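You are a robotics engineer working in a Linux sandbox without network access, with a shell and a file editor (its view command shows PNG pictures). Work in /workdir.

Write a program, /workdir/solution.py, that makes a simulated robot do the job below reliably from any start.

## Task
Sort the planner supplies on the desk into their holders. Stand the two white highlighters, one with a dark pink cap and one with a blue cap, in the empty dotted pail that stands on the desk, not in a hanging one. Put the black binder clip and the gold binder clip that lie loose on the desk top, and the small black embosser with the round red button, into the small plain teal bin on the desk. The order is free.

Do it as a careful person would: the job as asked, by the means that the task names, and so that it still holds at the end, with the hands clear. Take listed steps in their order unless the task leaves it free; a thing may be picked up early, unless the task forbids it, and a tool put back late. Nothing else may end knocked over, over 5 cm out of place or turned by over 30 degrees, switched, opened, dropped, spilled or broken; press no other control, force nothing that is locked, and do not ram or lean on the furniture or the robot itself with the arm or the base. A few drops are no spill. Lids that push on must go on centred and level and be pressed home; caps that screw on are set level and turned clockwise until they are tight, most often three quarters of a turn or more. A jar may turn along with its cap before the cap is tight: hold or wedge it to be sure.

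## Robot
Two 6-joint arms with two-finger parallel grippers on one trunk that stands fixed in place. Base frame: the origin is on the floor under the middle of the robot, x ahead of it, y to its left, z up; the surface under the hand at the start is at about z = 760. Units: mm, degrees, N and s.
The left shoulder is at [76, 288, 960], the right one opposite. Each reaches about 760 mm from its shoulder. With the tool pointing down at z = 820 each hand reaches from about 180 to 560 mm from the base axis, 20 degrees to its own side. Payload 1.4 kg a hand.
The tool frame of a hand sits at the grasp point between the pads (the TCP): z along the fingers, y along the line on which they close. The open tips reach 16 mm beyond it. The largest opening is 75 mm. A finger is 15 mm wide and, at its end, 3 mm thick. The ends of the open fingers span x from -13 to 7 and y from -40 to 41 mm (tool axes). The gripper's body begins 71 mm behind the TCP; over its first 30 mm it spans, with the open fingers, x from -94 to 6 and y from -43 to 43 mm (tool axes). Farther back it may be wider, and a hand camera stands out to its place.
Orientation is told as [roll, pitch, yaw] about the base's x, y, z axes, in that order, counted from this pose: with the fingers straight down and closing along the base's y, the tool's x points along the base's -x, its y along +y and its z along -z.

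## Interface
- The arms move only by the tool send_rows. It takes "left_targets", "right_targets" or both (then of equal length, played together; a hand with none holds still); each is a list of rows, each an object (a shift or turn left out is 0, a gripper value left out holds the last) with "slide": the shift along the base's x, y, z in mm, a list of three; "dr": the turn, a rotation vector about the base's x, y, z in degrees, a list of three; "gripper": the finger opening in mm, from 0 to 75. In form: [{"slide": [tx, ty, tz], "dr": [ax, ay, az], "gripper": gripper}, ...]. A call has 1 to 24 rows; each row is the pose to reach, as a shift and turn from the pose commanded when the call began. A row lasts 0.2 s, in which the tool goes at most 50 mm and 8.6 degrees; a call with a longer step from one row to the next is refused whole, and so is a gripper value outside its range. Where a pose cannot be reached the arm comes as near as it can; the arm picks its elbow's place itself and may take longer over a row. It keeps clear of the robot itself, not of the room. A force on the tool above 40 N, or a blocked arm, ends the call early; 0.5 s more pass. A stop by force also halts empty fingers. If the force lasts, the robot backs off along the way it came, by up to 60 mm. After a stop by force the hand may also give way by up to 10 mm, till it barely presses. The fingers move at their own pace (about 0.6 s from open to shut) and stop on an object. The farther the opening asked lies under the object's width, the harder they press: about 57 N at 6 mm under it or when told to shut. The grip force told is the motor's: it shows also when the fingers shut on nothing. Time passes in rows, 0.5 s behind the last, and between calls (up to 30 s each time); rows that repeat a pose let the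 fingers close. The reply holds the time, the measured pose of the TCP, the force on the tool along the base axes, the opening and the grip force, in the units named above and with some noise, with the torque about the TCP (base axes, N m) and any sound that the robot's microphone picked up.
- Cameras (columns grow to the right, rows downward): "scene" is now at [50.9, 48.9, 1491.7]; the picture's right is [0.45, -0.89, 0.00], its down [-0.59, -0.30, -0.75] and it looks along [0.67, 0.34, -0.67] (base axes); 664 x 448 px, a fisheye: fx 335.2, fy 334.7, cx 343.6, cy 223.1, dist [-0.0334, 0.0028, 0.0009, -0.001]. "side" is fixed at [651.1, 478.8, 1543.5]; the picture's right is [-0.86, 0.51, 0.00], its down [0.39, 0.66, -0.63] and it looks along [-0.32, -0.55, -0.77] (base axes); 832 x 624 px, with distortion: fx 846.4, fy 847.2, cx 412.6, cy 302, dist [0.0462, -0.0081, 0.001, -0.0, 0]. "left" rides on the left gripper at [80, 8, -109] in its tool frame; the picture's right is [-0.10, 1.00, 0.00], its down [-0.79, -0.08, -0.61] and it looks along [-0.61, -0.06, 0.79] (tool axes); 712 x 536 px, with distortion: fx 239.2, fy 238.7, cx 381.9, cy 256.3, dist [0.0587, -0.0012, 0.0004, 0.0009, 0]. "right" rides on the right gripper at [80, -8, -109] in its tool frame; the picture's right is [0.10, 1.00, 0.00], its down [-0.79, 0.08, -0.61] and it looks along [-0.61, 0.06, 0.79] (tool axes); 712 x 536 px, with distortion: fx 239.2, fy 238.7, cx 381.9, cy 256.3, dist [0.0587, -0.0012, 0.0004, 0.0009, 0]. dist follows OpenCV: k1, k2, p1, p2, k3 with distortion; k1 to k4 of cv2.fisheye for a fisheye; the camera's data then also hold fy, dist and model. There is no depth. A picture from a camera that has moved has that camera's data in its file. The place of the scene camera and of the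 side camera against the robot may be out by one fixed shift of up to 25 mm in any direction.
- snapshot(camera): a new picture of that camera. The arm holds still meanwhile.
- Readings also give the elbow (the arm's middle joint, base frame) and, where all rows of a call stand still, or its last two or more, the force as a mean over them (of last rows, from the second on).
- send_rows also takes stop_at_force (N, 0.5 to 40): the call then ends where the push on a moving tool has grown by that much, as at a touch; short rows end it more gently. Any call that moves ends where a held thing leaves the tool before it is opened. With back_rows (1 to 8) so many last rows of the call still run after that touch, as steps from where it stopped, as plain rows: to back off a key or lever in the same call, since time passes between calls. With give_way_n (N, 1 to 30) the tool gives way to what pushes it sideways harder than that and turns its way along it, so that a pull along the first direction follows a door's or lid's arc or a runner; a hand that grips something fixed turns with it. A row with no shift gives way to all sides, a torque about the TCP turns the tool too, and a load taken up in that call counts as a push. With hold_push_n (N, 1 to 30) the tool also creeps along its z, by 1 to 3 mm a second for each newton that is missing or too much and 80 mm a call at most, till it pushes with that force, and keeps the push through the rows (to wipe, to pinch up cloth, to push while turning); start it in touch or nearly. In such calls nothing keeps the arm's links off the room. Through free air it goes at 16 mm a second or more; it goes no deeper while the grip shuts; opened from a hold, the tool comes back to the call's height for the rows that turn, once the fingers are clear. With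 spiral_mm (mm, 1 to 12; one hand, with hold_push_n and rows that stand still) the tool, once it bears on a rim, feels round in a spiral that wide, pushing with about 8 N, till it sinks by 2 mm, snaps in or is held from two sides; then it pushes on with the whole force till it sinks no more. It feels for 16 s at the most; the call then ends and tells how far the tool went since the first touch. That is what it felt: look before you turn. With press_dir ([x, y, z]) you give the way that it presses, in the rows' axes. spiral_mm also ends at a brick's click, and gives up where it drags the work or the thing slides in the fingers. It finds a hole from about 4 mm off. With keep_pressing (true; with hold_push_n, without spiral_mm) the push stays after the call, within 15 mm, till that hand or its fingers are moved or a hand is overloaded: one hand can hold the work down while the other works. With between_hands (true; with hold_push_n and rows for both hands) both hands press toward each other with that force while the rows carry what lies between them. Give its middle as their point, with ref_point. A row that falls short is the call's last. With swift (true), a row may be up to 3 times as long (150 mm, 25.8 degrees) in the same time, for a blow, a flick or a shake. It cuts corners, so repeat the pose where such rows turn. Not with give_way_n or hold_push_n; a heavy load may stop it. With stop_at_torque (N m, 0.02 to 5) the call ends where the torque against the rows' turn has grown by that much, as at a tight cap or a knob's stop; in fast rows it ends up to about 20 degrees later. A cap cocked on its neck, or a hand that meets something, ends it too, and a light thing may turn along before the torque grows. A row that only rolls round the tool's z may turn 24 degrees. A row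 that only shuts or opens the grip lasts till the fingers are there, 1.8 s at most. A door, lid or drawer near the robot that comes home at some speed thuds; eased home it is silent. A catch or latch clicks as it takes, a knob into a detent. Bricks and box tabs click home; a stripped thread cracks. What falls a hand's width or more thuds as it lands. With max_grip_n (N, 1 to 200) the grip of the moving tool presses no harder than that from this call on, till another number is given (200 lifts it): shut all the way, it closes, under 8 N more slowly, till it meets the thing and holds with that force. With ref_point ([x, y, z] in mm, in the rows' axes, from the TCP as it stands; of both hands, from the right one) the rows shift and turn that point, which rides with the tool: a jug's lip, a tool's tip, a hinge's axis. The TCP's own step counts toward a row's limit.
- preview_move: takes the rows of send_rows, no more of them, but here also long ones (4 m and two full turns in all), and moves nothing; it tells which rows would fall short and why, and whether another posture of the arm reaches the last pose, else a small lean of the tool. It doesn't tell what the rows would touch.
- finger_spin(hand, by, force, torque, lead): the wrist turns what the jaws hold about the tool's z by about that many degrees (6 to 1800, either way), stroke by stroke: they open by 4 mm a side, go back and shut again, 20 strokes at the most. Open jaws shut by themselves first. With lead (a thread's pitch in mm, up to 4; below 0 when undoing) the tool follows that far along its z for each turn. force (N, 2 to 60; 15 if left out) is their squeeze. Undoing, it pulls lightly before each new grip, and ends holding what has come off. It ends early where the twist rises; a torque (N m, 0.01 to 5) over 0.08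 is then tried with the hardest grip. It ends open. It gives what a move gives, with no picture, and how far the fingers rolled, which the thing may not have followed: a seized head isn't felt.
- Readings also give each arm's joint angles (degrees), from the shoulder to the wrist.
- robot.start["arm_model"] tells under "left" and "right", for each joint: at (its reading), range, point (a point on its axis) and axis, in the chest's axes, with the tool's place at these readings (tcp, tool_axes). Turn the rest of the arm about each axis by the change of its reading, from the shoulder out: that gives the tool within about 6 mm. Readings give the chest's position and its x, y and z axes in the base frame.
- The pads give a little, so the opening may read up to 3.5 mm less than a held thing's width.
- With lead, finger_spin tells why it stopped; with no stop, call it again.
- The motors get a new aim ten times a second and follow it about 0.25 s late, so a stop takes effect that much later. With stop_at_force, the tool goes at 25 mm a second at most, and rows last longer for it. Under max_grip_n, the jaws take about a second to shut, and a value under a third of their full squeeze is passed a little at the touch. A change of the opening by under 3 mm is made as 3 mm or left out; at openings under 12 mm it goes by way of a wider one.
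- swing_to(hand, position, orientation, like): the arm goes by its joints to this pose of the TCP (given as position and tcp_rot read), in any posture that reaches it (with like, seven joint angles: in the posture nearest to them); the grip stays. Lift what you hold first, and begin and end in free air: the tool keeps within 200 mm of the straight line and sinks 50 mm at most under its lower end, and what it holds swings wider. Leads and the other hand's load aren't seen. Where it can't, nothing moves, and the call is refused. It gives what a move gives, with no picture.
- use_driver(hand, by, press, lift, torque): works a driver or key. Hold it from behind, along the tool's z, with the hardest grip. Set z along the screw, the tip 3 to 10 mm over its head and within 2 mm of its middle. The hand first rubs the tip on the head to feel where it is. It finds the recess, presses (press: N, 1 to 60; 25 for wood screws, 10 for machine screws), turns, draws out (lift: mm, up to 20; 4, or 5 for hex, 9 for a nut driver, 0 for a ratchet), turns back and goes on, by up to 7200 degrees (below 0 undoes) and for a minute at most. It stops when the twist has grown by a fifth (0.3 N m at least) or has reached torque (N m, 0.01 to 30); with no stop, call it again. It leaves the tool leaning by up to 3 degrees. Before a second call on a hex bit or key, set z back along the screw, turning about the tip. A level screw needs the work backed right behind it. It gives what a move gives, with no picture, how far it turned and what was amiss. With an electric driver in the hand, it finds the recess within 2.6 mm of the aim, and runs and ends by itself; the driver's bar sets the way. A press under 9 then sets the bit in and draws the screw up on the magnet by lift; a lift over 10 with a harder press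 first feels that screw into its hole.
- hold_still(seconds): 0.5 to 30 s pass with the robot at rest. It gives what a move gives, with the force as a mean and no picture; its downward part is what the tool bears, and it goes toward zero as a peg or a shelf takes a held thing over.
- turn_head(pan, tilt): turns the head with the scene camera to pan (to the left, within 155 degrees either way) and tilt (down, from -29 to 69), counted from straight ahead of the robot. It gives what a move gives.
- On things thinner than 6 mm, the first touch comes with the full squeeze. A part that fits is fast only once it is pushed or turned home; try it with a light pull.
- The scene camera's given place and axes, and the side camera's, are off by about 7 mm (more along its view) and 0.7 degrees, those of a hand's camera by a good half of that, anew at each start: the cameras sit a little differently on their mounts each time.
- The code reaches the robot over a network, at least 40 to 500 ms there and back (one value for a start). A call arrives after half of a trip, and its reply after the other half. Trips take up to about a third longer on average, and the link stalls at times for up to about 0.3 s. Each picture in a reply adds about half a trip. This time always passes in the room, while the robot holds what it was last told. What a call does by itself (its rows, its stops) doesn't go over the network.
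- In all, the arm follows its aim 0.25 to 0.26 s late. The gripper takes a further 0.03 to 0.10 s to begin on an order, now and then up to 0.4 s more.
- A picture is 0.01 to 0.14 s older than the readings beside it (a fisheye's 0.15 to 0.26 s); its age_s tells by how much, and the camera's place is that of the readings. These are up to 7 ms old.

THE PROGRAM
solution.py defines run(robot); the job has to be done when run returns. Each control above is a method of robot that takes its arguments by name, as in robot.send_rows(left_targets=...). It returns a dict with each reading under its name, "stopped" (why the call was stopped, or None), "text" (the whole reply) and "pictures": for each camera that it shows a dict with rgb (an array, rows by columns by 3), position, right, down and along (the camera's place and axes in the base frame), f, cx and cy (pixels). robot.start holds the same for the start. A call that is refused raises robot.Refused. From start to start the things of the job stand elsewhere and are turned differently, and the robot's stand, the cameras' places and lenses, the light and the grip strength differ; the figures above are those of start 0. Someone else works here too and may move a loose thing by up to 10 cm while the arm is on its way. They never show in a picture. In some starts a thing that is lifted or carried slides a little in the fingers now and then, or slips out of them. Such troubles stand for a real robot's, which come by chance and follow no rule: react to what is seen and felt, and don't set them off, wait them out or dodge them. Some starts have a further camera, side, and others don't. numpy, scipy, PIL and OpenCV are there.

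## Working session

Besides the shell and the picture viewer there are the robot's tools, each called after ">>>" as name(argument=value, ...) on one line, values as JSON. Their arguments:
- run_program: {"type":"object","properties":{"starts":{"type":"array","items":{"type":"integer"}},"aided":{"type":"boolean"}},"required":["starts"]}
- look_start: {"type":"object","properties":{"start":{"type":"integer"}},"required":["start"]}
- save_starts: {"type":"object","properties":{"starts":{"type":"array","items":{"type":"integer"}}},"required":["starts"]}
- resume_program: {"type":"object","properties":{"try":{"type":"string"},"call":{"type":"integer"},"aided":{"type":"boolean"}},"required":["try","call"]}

Start 0 reads:
time: 0.0
left_position: [246.1, 115.9, 1033.7]
left_tcp_rot: [-0.6, 0.0, -0.2]
left_wrist_force: [-0.4, 0.0, 0.2]
left_torque: [0.0, -0.01, -0.01]
left_finger_gap: 74.9
left_finger_force: 0.1
left_joint angles: [38.4, 5.6, 0.0, 86.4, 87.5, 89.5, 38.2]
left_elbow: [95.9, 271.0, 1223.0]
right_position: [292.7, -155.2, 1011.3]
right_tcp_rot: [0.1, 0.7, 0.4]
right_wrist_force: [-1.0, -0.3, 0.2]
right_torque: [0.03, 0.05, 0.01]
right_finger_gap: 74.9
right_finger_force: 0.1
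right_joint angles: [27.5, 9.6, 0.0, 87.1, 83.8, 89.6, 27.1]
right_elbow: [117.0, -270.0, 1220.0]
chest position: [-0.1, 0.2, 959.9]
chest axes: [[1.0, -0.0002, 0.0], [0.0002, 1.0, 0.0], [0.0, 0.0, 1.0]]
head pan, tilt: [26.8, 41.7]
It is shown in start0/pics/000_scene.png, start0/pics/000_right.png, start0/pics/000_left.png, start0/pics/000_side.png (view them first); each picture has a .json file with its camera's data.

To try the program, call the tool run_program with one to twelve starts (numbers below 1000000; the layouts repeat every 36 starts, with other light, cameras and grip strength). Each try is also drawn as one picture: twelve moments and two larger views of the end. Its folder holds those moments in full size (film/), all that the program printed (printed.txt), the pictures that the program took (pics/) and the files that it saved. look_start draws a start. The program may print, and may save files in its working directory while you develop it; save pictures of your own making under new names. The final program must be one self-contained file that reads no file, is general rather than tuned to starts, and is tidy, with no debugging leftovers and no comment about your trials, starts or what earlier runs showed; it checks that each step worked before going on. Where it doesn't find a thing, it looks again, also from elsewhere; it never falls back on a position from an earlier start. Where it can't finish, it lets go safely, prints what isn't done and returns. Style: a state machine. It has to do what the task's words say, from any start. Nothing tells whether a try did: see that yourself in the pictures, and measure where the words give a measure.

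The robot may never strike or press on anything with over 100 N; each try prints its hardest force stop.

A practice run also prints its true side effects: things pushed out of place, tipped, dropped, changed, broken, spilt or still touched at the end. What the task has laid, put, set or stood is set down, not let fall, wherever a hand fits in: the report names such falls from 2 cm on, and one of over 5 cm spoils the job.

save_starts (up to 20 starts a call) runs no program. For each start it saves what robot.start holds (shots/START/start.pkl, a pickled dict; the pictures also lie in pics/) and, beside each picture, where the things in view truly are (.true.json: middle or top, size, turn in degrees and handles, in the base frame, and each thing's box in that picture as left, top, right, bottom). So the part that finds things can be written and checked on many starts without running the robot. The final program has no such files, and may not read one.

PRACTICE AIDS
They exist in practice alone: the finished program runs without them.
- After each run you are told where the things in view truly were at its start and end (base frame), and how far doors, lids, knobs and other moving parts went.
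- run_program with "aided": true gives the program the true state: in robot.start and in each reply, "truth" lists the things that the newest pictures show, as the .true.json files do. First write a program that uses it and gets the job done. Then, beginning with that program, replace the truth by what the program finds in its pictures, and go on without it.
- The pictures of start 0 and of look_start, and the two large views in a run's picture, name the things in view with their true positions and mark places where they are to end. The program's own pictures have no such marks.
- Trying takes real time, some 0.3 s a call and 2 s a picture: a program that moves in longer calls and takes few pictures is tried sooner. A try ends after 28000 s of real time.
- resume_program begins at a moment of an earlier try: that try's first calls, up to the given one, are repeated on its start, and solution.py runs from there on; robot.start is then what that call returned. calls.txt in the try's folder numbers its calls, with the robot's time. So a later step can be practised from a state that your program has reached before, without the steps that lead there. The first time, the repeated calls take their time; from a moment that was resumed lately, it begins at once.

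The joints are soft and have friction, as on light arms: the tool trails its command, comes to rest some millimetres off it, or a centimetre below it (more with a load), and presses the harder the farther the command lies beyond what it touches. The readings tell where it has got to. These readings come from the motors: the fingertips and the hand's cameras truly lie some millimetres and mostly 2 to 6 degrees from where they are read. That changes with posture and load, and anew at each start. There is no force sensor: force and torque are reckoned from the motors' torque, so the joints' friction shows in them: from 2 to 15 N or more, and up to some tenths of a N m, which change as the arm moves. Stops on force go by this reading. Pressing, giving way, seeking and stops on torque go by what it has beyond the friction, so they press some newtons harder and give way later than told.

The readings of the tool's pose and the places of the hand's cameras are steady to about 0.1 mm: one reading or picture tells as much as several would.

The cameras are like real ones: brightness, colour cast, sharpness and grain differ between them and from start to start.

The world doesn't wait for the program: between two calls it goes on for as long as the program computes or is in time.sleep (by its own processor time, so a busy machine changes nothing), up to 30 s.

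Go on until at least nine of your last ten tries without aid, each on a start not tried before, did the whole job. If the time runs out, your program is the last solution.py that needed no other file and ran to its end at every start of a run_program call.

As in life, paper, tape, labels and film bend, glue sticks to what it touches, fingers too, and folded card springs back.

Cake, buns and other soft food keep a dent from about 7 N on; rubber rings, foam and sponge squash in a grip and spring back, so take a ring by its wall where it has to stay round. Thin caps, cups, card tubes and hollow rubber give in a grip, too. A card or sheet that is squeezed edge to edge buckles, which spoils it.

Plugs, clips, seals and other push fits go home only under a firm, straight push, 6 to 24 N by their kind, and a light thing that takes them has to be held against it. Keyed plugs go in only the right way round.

```bash
cd /workdir && ls -laR . | head -50 && cat start0/pics/*.json; nproc; free -g; python3 -c "import cv2, numpy, scipy; print(cv2.__version__, numpy.__version__, scipy.__version__)"; pip list 2>/dev/null | head -80
```

```text
.:
total 16
drwxr-xr-x  4 agent agent 4096 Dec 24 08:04 .
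drwxr-xr-x 22 root  root  4096 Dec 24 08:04 ..
drwxr-xr-x  2 agent agent 4096 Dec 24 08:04 pics
drwxr-xr-x  3 agent agent 4096 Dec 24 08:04 start0

./pics:
total 8
drwxr-xr-x 2 agent agent 4096 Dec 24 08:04 .
drwxr-xr-x 4 agent agent 4096 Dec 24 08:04 ..

./start0:
total 12
drwxr-xr-x 3 agent agent 4096 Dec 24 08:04 .
drwxr-xr-x 4 agent agent 4096 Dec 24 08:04 ..
drwxr-xr-x 2 agent agent 4096 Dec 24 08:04 pics

./start0/pics:
total 2160
drwxr-xr-x 2 agent agent   4096 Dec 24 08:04 .
drwxr-xr-x 3 agent agent   4096 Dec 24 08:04 ..
-rw-r--r-- 1 agent agent    275 Jan  1  1970 000_left.json
-rw-r--r-- 1 agent agent 461397 Jan  1  1970 000_left.png
-rw-r--r-- 1 agent agent    273 Jan  1  1970 000_right.json
-rw-r--r-- 1 agent agent 478853 Jan  1  1970 000_right.png
-rw-r--r-- 1 agent agent    269 Jan  1  1970 000_scene.json
-rw-r--r-- 1 agent agent 473281 Jan  1  1970 000_scene.png
-rw-r--r-- 1 agent agent    270 Jan  1  1970 000_side.json
-rw-r--r-- 1 agent agent 767525 Jan  1  1970 000_side.png
{"position": [166.3, 125.9, 1142.3], "right": [0.1019, 0.9948, -0.0114], "down": [0.787, -0.0736, 0.6125], "along": [0.6084, -0.0714, -0.7904], "f": 239.2, "cx": 381.9, "cy": 256.3, "fy": 238.7, "dist": [0.0587, -0.0012, 0.0004, 0.0009, 0], "model": "radial", "age_s": 0.095}{"position": [212.7, -164.9, 1122.5], "right": [-0.1038, 0.9946, 0.003], "down": [0.794, 0.0811, 0.6024], "along": [0.5989, 0.0649, -0.7982], "f": 239.2, "cx": 381.9, "cy": 256.3, "fy": 238.7, "dist": [0.0587, -0.0012, 0.0004, 0.0009, 0], "model": "radial", "age_s": 0.085}{"position": [50.9, 48.9, 1491.7], "right": [0.4502, -0.8929, 0.0], "down": [-0.5942, -0.2996, -0.7464], "along": [0.6665, 0.336, -0.6655], "f": 335.2, "cx": 343.6, "cy": 223.1, "fy": 334.7, "dist": [-0.0334, 0.0028, 0.0009, -0.001], "model": "fisheye",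 "age_s": 0.218}{"position": [651.1, 478.8, 1543.5], "right": [-0.8598, 0.5106, 0.0], "down": [0.3946, 0.6646, -0.6345], "along": [-0.324, -0.5456, -0.7729], "f": 846.4, "cx": 412.6, "cy": 302.0, "fy": 847.2, "dist": [0.0462, -0.0081, 0.001, -0.0, 0], "model": "radial", "age_s": 0.088}2
               total        used        free      shared  buff/cache   available
Mem:               3           0           3           0           0           3
Swap:              0           0           0
4.12.0 2.3.5 1.16.1
```

View /workdir/start0/pics/000_scene.png

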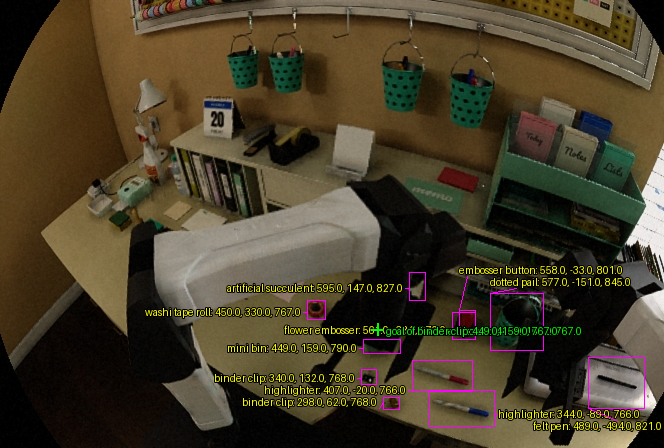

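View /workdir/start0/pics/000_side.png

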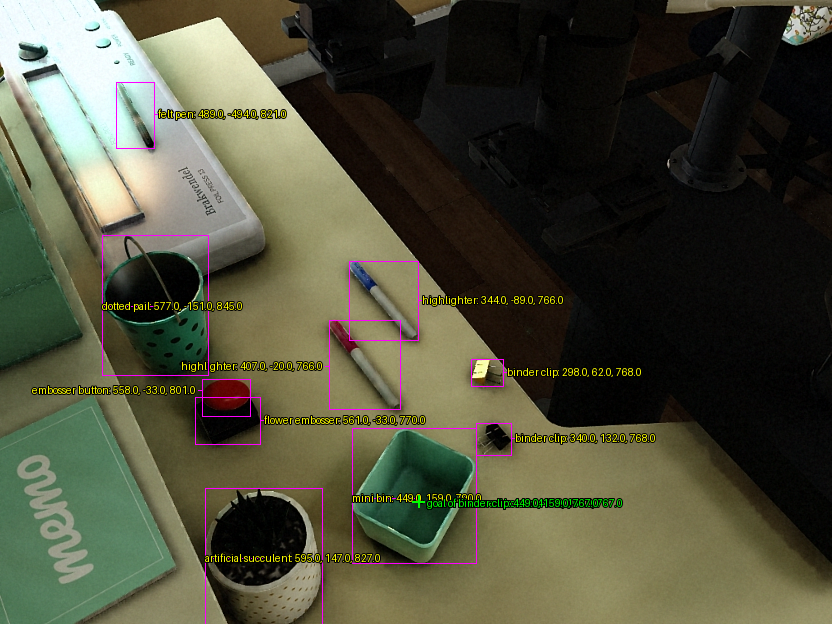

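View /workdir/start0/pics/000_left.png

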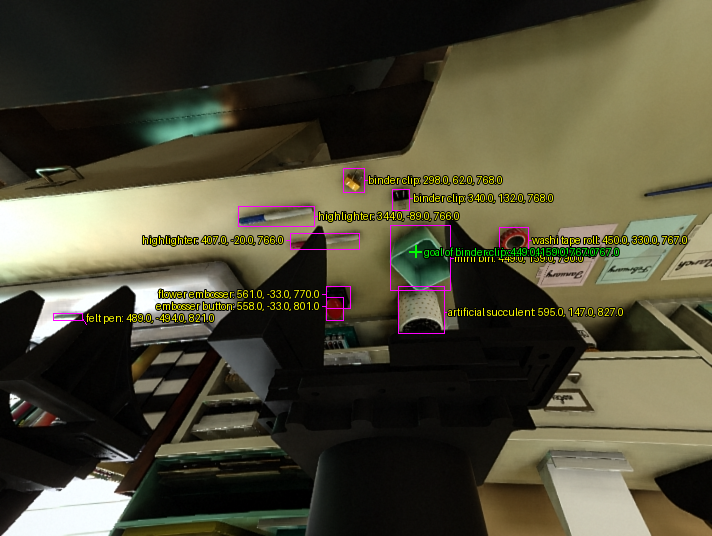

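View /workdir/start0/pics/000_right.png

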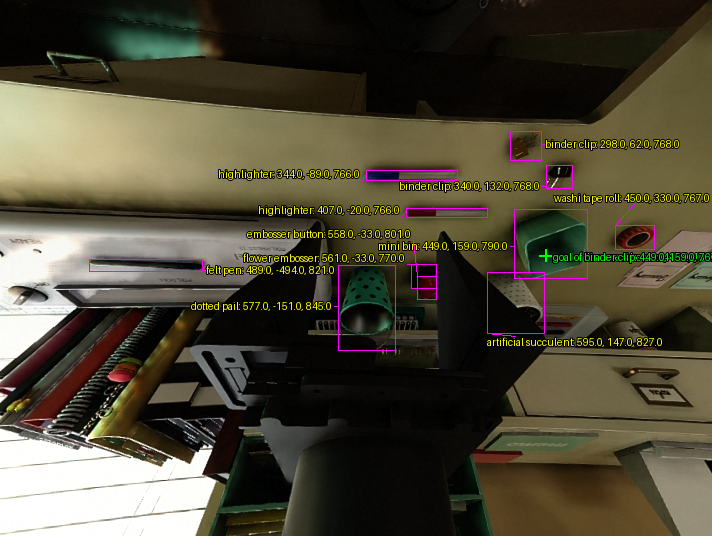

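>>> save_starts(starts=[0,1,2,3,4,5,6,7,8,9,10,11,12,13,14,15,16,17,18,19])

```text
shots/0: start.pkl, pics/000_scene.true.json, pics/000_right.true.json, pics/000_left.true.json, pics/000_side.true.json
shots/1: start.pkl, pics/000_scene.true.json, pics/000_right.true.json, pics/000_left.true.json, pics/000_side.true.json
shots/2: start.pkl, pics/000_scene.true.json, pics/000_right.true.json, pics/000_left.true.json, pics/000_side.true.json
shots/3: start.pkl, pics/000_scene.true.json, pics/000_right.true.json, pics/000_left.true.json, pics/000_side.true.json
shots/4: start.pkl, pics/000_scene.true.json, pics/000_right.true.json, pics/000_left.true.json, pics/000_side.true.json
shots/5: start.pkl, pics/000_scene.true.json, pics/000_right.true.json, pics/000_left.true.json, pics/000_side.true.json
shots/6: start.pkl, pics/000_scene.true.json, pics/000_right.true.json, pics/000_left.true.json, pics/000_side.true.json
shots/7: start.pkl, pics/000_scene.true.json, pics/000_right.true.json, pics/000_left.true.json, pics/000_side.true.json
shots/8: start.pkl, pics/000_scene.true.json, pics/000_right.true.json, pics/000_left.true.json, pics/000_side.true.json
shots/9: start.pkl, pics/000_scene.true.json, pics/000_right.true.json, pics/000_left.true.json, pics/000_side.true.json
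shots/10: start.pkl, pics/000_scene.true.json, pics/000_right.true.json, pics/000_left.true.json, pics/000_side.true.json
shots/11: start.pkl, pics/000_scene.true.json, pics/000_right.true.json, pics/000_left.true.json, pics/000_side.true.json
shots/12: start.pkl, pics/000_scene.true.json, pics/000_right.true.json, pics/000_left.true.json, pics/000_side.true.json
shots/13: start.pkl, pics/000_scene.true.json, pics/000_right.true.json, pics/000_left.true.json, pics/000_side.true.json
shots/14: start.pkl, pics/000_scene.true.json, pics/000_right.true.json, pics/000_left.true.json, pics/000_side.true.json
shots/15: start.pkl, pics/000_scene.true.json, pics/000_right.true.json, pics/000_left.true.json, pics/000_side.true.json
shots/16: start.pkl, pics/000_scene.true.json, pics/000_right.true.json, pics/000_left.true.json, pics/000_side.true.json
shots/17: start.pkl, pics/000_scene.true.json, pics/000_right.true.json, pics/000_left.true.json, pics/000_side.true.json
shots/18: start.pkl, pics/000_scene.true.json, pics/000_right.true.json, pics/000_left.true.json, pics/000_side.true.json
shots/19: start.pkl, pics/000_scene.true.json, pics/000_right.true.json, pics/000_left.true.json, pics/000_side.true.json
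```

```bash
cd /workdir && ls shots/0 shots/0/pics; cat shots/0/pics/000_side.true.json; echo; python3 -c "
import pickle
s=pickle.load(open('shots/0/start.pkl','rb'))
for k,v in s.items():
    if k=='pictures':
        for c,p in v.items(): print(c,{a:(b if a!='rgb' else b.shape) for a,b in p.items()})
    else: print(repr(k),':',repr(v))
"
```

```text
shots/0:
pics
start.pkl

shots/0/pics:
000_left.json
000_left.png
000_left.true.json
000_right.json
000_right.png
000_right.true.json
000_scene.json
000_scene.png
000_scene.true.json
000_side.json
000_side.png
000_side.true.json
{"time_s": 0.0, "things": [{"name": "highlighter", "centre": [407.0, -20.0, 766.0], "size": [135.0, 13.0, 13.0], "yaw": 93.0, "tilt": 0, "foot_top_z": [760.0, 773.0], "box": [329, 320, 400, 409]}, {"name": "highlighter", "centre": [344.0, -89.0, 766.0], "size": [135.0, 13.0, 13.0], "yaw": 93.0, "tilt": 0, "foot_top_z": [760.0, 773.0], "box": [349, 261, 418, 340]}, {"name": "flower embosser", "centre": [561.0, -33.0, 770.0], "size": [54.0, 44.0, 21.0], "yaw": 179.0, "tilt": 0, "foot_top_z": [760.0, 781.0], "box": [195, 397, 260, 444]}, {"name": "mini bin", "centre": [449.0, 159.0, 790.0], "size": [100.0, 85.0, 60.0], "yaw": -150.0, "tilt": 0, "foot_top_z": [760.0, 820.0], "box": [352, 428, 476, 563]}, {"name": "binder clip", "centre": [340.0, 132.0, 768.0], "size": [25.0, 30.0, 16.0], "yaw": 93.0, "tilt": 0, "foot_top_z": [760.0, 776.0], "box": [476, 423, 511, 455]}, {"name": "binder clip", "centre": [298.0, 62.0, 768.0], "size": [25.0, 30.0, 16.0], "yaw": -137.0, "tilt": 0, "foot_top_z": [760.0, 776.0], "box": [471, 359, 503, 386]}, {"name": "dotted pail", "centre": [577.0, -151.0, 845.0], "size": [106.0, 93.0, 170.0], "yaw": -82.0, "tilt": 0, "foot_top_z": [760.0, 930.0], "box": [102, 235, 208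, 375]}, {"name": "embosser button", "centre": [558.0, -33.0, 801.0], "handles": [[559.0, -33.0, 816.0]], "moves": "slides", "axis": [0.0, 0.0, -1.0], "now": -0.0, "shut_open": [0.0, 7.0], "box": [202, 379, 250, 416]}, {"name": "washi tape roll", "centre": [450.0, 330.0, 767.0], "size": [44.0, 44.0, 15.0], "yaw": -90.0, "tilt": 0, "foot_top_z": [760.0, 775.0]}, {"name": "artificial succulent", "centre": [595.0, 147.0, 827.0], "size": [90.0, 90.0, 135.0], "yaw": -90.0, "tilt": 0, "foot_top_z": [760.0, 895.0], "box": [205, 488, 322, 626]}, {"name": "felt pen", "centre": [489.0, -494.0, 821.0], "size": [145.0, 10.0, 10.0], "yaw": -93.0, "tilt": 0, "foot_top_z": [816.0, 826.0], "box": [116, 82, 154, 148]}]}
'stopped' : None
'text' : 'time: 0.0\nleft_position: [246.1, 115.9, 1033.7]\nleft_tcp_rot: [-0.6, 0.0, -0.2]\nleft_wrist_force: [-0.4, 0.0, 0.2]\nleft_torque: [0.0, -0.01, -0.01]\nleft_finger_gap: 74.9\nleft_finger_force: 0.1\nleft_joint angles: [38.4, 5.6, 0.0, 86.4, 87.5, 89.5, 38.2]\nleft_elbow: [95.9, 271.0, 1223.0]\nright_position: [292.7, -155.2, 1011.3]\nright_tcp_rot: [0.1, 0.7, 0.4]\nright_wrist_force: [-1.0, -0.3, 0.2]\nright_torque: [0.03, 0.05, 0.01]\nright_finger_gap: 74.9\nright_finger_force: 0.1\nright_joint angles: [27.5, 9.6, 0.0, 87.1, 83.8, 89.6, 27.1]\nright_elbow: [117.0, -270.0, 1220.0]\nchest position: [-0.1, 0.2, 959.9]\nchest axes: [[1.0, -0.0002, 0.0], [0.0002, 1.0, 0.0], [0.0, 0.0, 1.0]]\nhead pan, tilt: [26.8, 41.7]'
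'time' : 0.0
'left_position' : [246.1, 115.9, 1033.7]
'left_tcp_rot' : [-0.6, 0.0, -0.2]
'left_wrist_force' : [-0.4, 0.0, 0.2]
'left_torque' : [0.0, -0.01, -0.01]
'left_finger_gap' : 74.9
'left_finger_force' : 0.1
'left_joint angles' : [38.4, 5.6, 0.0, 86.4, 87.5, 89.5, 38.2]
'left_elbow' : [95.9, 271.0, 1223.0]
'right_position' : [292.7, -155.2, 1011.3]
'right_tcp_rot' : [0.1, 0.7, 0.4]
'right_wrist_force' : [-1.0, -0.3, 0.2]
'right_torque' : [0.03, 0.05, 0.01]
'right_finger_gap' : 74.9
'right_finger_force' : 0.1
'right_joint angles' : [27.5, 9.6, 0.0, 87.1, 83.8, 89.6, 27.1]
'right_elbow' : [117.0, -270.0, 1220.0]
'chest position' : [-0.1, 0.2, 959.9]
'chest axes' : [[1.0, -0.0002, 0.0], [0.0002, 1.0, 0.0], [0.0, 0.0, 1.0]]
'head pan, tilt' : [26.8, 41.7]
scene {'position': array([  50.9,   48.9, 1491.7]), 'right': array([ 0.4502, -0.8929,  0.    ]), 'down': array([-0.5942, -0.2996, -0.7464]), 'along': array([ 0.6665,  0.336 , -0.6655]), 'f': 335.2, 'cx': 343.6, 'cy': 223.1, 'fy': 334.7, 'dist': array([-0.0334,  0.0028,  0.0009, -0.001 ]), 'model': 'fisheye', 'age_s': 0.218, 'rgb': (448, 664, 3)}
right {'position': array([ 212.7, -164.9, 1122.5]), 'right': array([-0.1038,  0.9946,  0.003 ]), 'down': array([0.794 , 0.0811, 0.6024]), 'along': array([ 0.5989,  0.0649, -0.7982]), 'f': 239.2, 'cx': 381.9, 'cy': 256.3, 'fy': 238.7, 'dist': array([ 0.0587, -0.0012,  0.0004,  0.0009,  0.    ]), 'model': 'radial', 'age_s': 0.085, 'rgb': (536, 712, 3)}
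left {'position': array([ 166.3,  125.9, 1142.3]), 'right': array([ 0.1019,  0.9948, -0.0114]), 'down': array([ 0.787 , -0.0736,  0.6125]), 'along': array([ 0.6084, -0.0714, -0.7904]), 'f': 239.2, 'cx': 381.9, 'cy': 256.3, 'fy': 238.7, 'dist': array([ 0.0587, -0.0012,  0.0004,  0.0009,  0.    ]), 'model': 'radial', 'age_s': 0.095, 'rgb': (536, 712, 3)}
side {'position': array([ 651.1,  478.8, 1543.5]), 'right': array([-0.8598,  0.5106,  0.    ]), 'down': array([ 0.3946,  0.6646, -0.6345]), 'along': array([-0.324 , -0.5456, -0.7729]), 'f': 846.4, 'cx': 412.6, 'cy': 302.0, 'fy': 847.2, 'dist': array([ 0.0462, -0.0081,  0.001 , -0.    ,  0.    ]), 'model': 'radial', 'age_s': 0.088, 'rgb': (624, 832, 3)}
'arm_model' : {'left': {'at': [38.41, 5.61, 0.0, 86.45, 87.54, 89.52, 38.18], 'range': [[-148.0, 173.0], [-88.0, 118.0], [0.0, 0.0], [2.0, 175.0], [-88.0, 88.0], [2.0, 178.0], [-118.0, 118.0]], 'point': [[60.0, 300.0, -40.9], [75.7, 287.6, 0.0], [75.7, 287.6, 0.0], [95.9, 271.5, 262.7], [289.4, 118.1, 313.9], [320.8, 93.2, 240.2], [289.9, 117.4, 204.6]], 'axis': [[0.0, 0.0, -1.0], [0.6213, 0.7836, 0.0], [0.0, 0.0, 0.0], [0.6213, 0.7836, 0.0], [0.6213, 0.7836, 0.0], [0.7836, -0.6212, 0.007], [-0.0002, 0.0109, 0.9999]], 'slides': [False, False, False, False, False, False, False], 'tcp': [245.9, 116.1, 73.6], 'tool_axes': [[-1.0, 0.0039, -0.0003], [0.0039, 0.9999, -0.0109], [0.0002, -0.0109, -0.9999]]}, 'right': {'at': [27.47, 9.63, 0.0, 87.11, 83.79, 89.6, 27.08], 'range': [[-148.0, 173.0], [-88.0, 118.0], [0.0, 0.0], [2.0, 175.0], [-88.0, 88.0], [2.0, 178.0], [-118.0, 118.0]], 'point': [[60.0, -300.0, -40.9], [77.7, -290.8, 0.0], [77.7, -290.8, 0.0], [116.9, -270.4, 260.3], [339.0, -154.9, 291.1], [373.5, -137.0, 216.7], [338.0, -155.2, 181.8]], 'axis': [[0.0, 0.0, 1.0], [-0.4613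, 0.8872, 0.0], [0.0, 0.0, 0.0], [-0.4613, 0.8872, 0.0], [-0.4613, 0.8872, 0.0], [-0.8872, -0.4613, 0.0093], [-0.0114, 0.0019, -0.9999]], 'slides': [False, False, False, False, False, False, False], 'tcp': [292.5, -155.2, 51.3], 'tool_axes': [[-0.9999, -0.0068, 0.0114], [-0.0068, 1.0, 0.002], [-0.0114, 0.0019, -0.9999]]}}
```

>>> save_starts(starts=[20,21,22,23,24,25,26,27,28,29,30,31,32,33,34,35,36,37,38,39])

```text
shots/20: start.pkl, pics/000_scene.true.json, pics/000_right.true.json, pics/000_left.true.json, pics/000_side.true.json
shots/21: start.pkl, pics/000_scene.true.json, pics/000_right.true.json, pics/000_left.true.json, pics/000_side.true.json
shots/22: start.pkl, pics/000_scene.true.json, pics/000_right.true.json, pics/000_left.true.json, pics/000_side.true.json
shots/23: start.pkl, pics/000_scene.true.json, pics/000_right.true.json, pics/000_left.true.json, pics/000_side.true.json
shots/24: start.pkl, pics/000_scene.true.json, pics/000_right.true.json, pics/000_left.true.json, pics/000_side.true.json
shots/25: start.pkl, pics/000_scene.true.json, pics/000_right.true.json, pics/000_left.true.json, pics/000_side.true.json
shots/26: start.pkl, pics/000_scene.true.json, pics/000_right.true.json, pics/000_left.true.json, pics/000_side.true.json
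shots/27: start.pkl, pics/000_scene.true.json, pics/000_right.true.json, pics/000_left.true.json, pics/000_side.true.json
shots/28: start.pkl, pics/000_scene.true.json, pics/000_right.true.json, pics/000_left.true.json, pics/000_side.true.json
shots/29: start.pkl, pics/000_scene.true.json, pics/000_right.true.json, pics/000_left.true.json, pics/000_side.true.json
shots/30: start.pkl, pics/000_scene.true.json, pics/000_right.true.json, pics/000_left.true.json, pics/000_side.true.json
shots/31: start.pkl, pics/000_scene.true.json, pics/000_right.true.json, pics/000_left.true.json, pics/000_side.true.json
shots/32: start.pkl, pics/000_scene.true.json, pics/000_right.true.json, pics/000_left.true.json, pics/000_side.true.json
shots/33: start.pkl, pics/000_scene.true.json, pics/000_right.true.json, pics/000_left.true.json, pics/000_side.true.json
shots/34: start.pkl, pics/000_scene.true.json, pics/000_right.true.json, pics/000_left.true.json, pics/000_side.true.json
shots/35: start.pkl, pics/000_scene.true.json, pics/000_right.true.json, pics/000_left.true.json, pics/000_side.true.json
shots/36: start.pkl, pics/000_scene.true.json, pics/000_right.true.json, pics/000_left.true.json, pics/000_side.true.json
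shots/37: start.pkl, pics/000_scene.true.json, pics/000_right.true.json, pics/000_left.true.json, pics/000_side.true.json
shots/38: start.pkl, pics/000_scene.true.json, pics/000_right.true.json, pics/000_left.true.json, pics/000_side.true.json
shots/39: start.pkl, pics/000_scene.true.json, pics/000_right.true.json, pics/000_left.true.json, pics/000_side.true.json
```

```bash
cd /workdir && cat > lay.py <<'E'
import pickle,json,glob,sys
import numpy as np
def truth(n):
    T={}
    for f in sorted(glob.glob(f'shots/{n}/pics/*.true.json')):
        for t in json.load(open(f))['things']:
            T[(t['name'],tuple(t['centre']))]=t
    return list(T.values())
if __name__=='__main__':
  for n in range(40):
    s=pickle.load(open(f'shots/{n}/start.pkl','rb'))
    print(n,list(s['pictures']),s['left_position'],s['right_position'],s['head pan, tilt'],s['chest position'])
    print('    ','; '.join(f"{t['name'][:9]} {[int(x) for x in t['centre']]} {t.get('yaw')}" for t in sorted(truth(n),key=lambda t:t['name']) if t['name']!='embosser button'))
E
python3 lay.py
```

```text
0 ['scene', 'right', 'left', 'side'] [246.1, 115.9, 1033.7] [292.7, -155.2, 1011.3] [26.8, 41.7] [-0.1, 0.2, 959.9]
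     artificia [595, 147, 827] -90.0; binder cl [340, 132, 768] 93.0; binder cl [298, 62, 768] -137.0; dotted pa [577, -151, 845] -82.0; felt pen [489, -494, 821] -93.0; flower em [561, -33, 770] 179.0; highlight [407, -20, 766] 93.0; highlight [344, -89, 766] 93.0; mini bin [449, 159, 790] -150.0; washi tap [450, 330, 767] -90.0
1 ['scene', 'right', 'left', 'side'] [255.2, 100.3, 1011.0] [259.1, -88.2, 1011.3] [17.9, 46.1] [0.2, 0.0, 959.8]
     artificia [645, 197, 827] -90.0; binder cl [563, 67, 768] 109.0; binder cl [503, 70, 768] -107.0; dotted pa [533, -92, 845] 112.0; flower em [655, 82, 770] -102.0; highlight [430, -18, 766] -83.0; highlight [372, -165, 766] 136.0; mini bin [400, 281, 790] 35.0; washi tap [500, 380, 767] -90.0
2 ['scene', 'right', 'left', 'side'] [291.4, 160.0, 1011.7] [278.0, -440.4, 1008.0] [-13.1, 68.8] [-0.0, 0.1, 960.0]Traceback (most recent call last):
  File "/workdir/lay.py", line 13, in <module>
    print('    ','; '.join(f"{t['name'][:9]} {[int(x) for x in t['centre']]} {t.get('yaw')}" for t in sorted(truth(n),key=lambda t:t['name']) if t['name']!='embosser button'))
                                                                                                             ~~~~~^^^
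  File "/workdir/lay.py", line 7, in truth
    T[(t['name'],tuple(t['centre']))]=t
                       ~^^^^^^^^^^
KeyError: 'centre'
```

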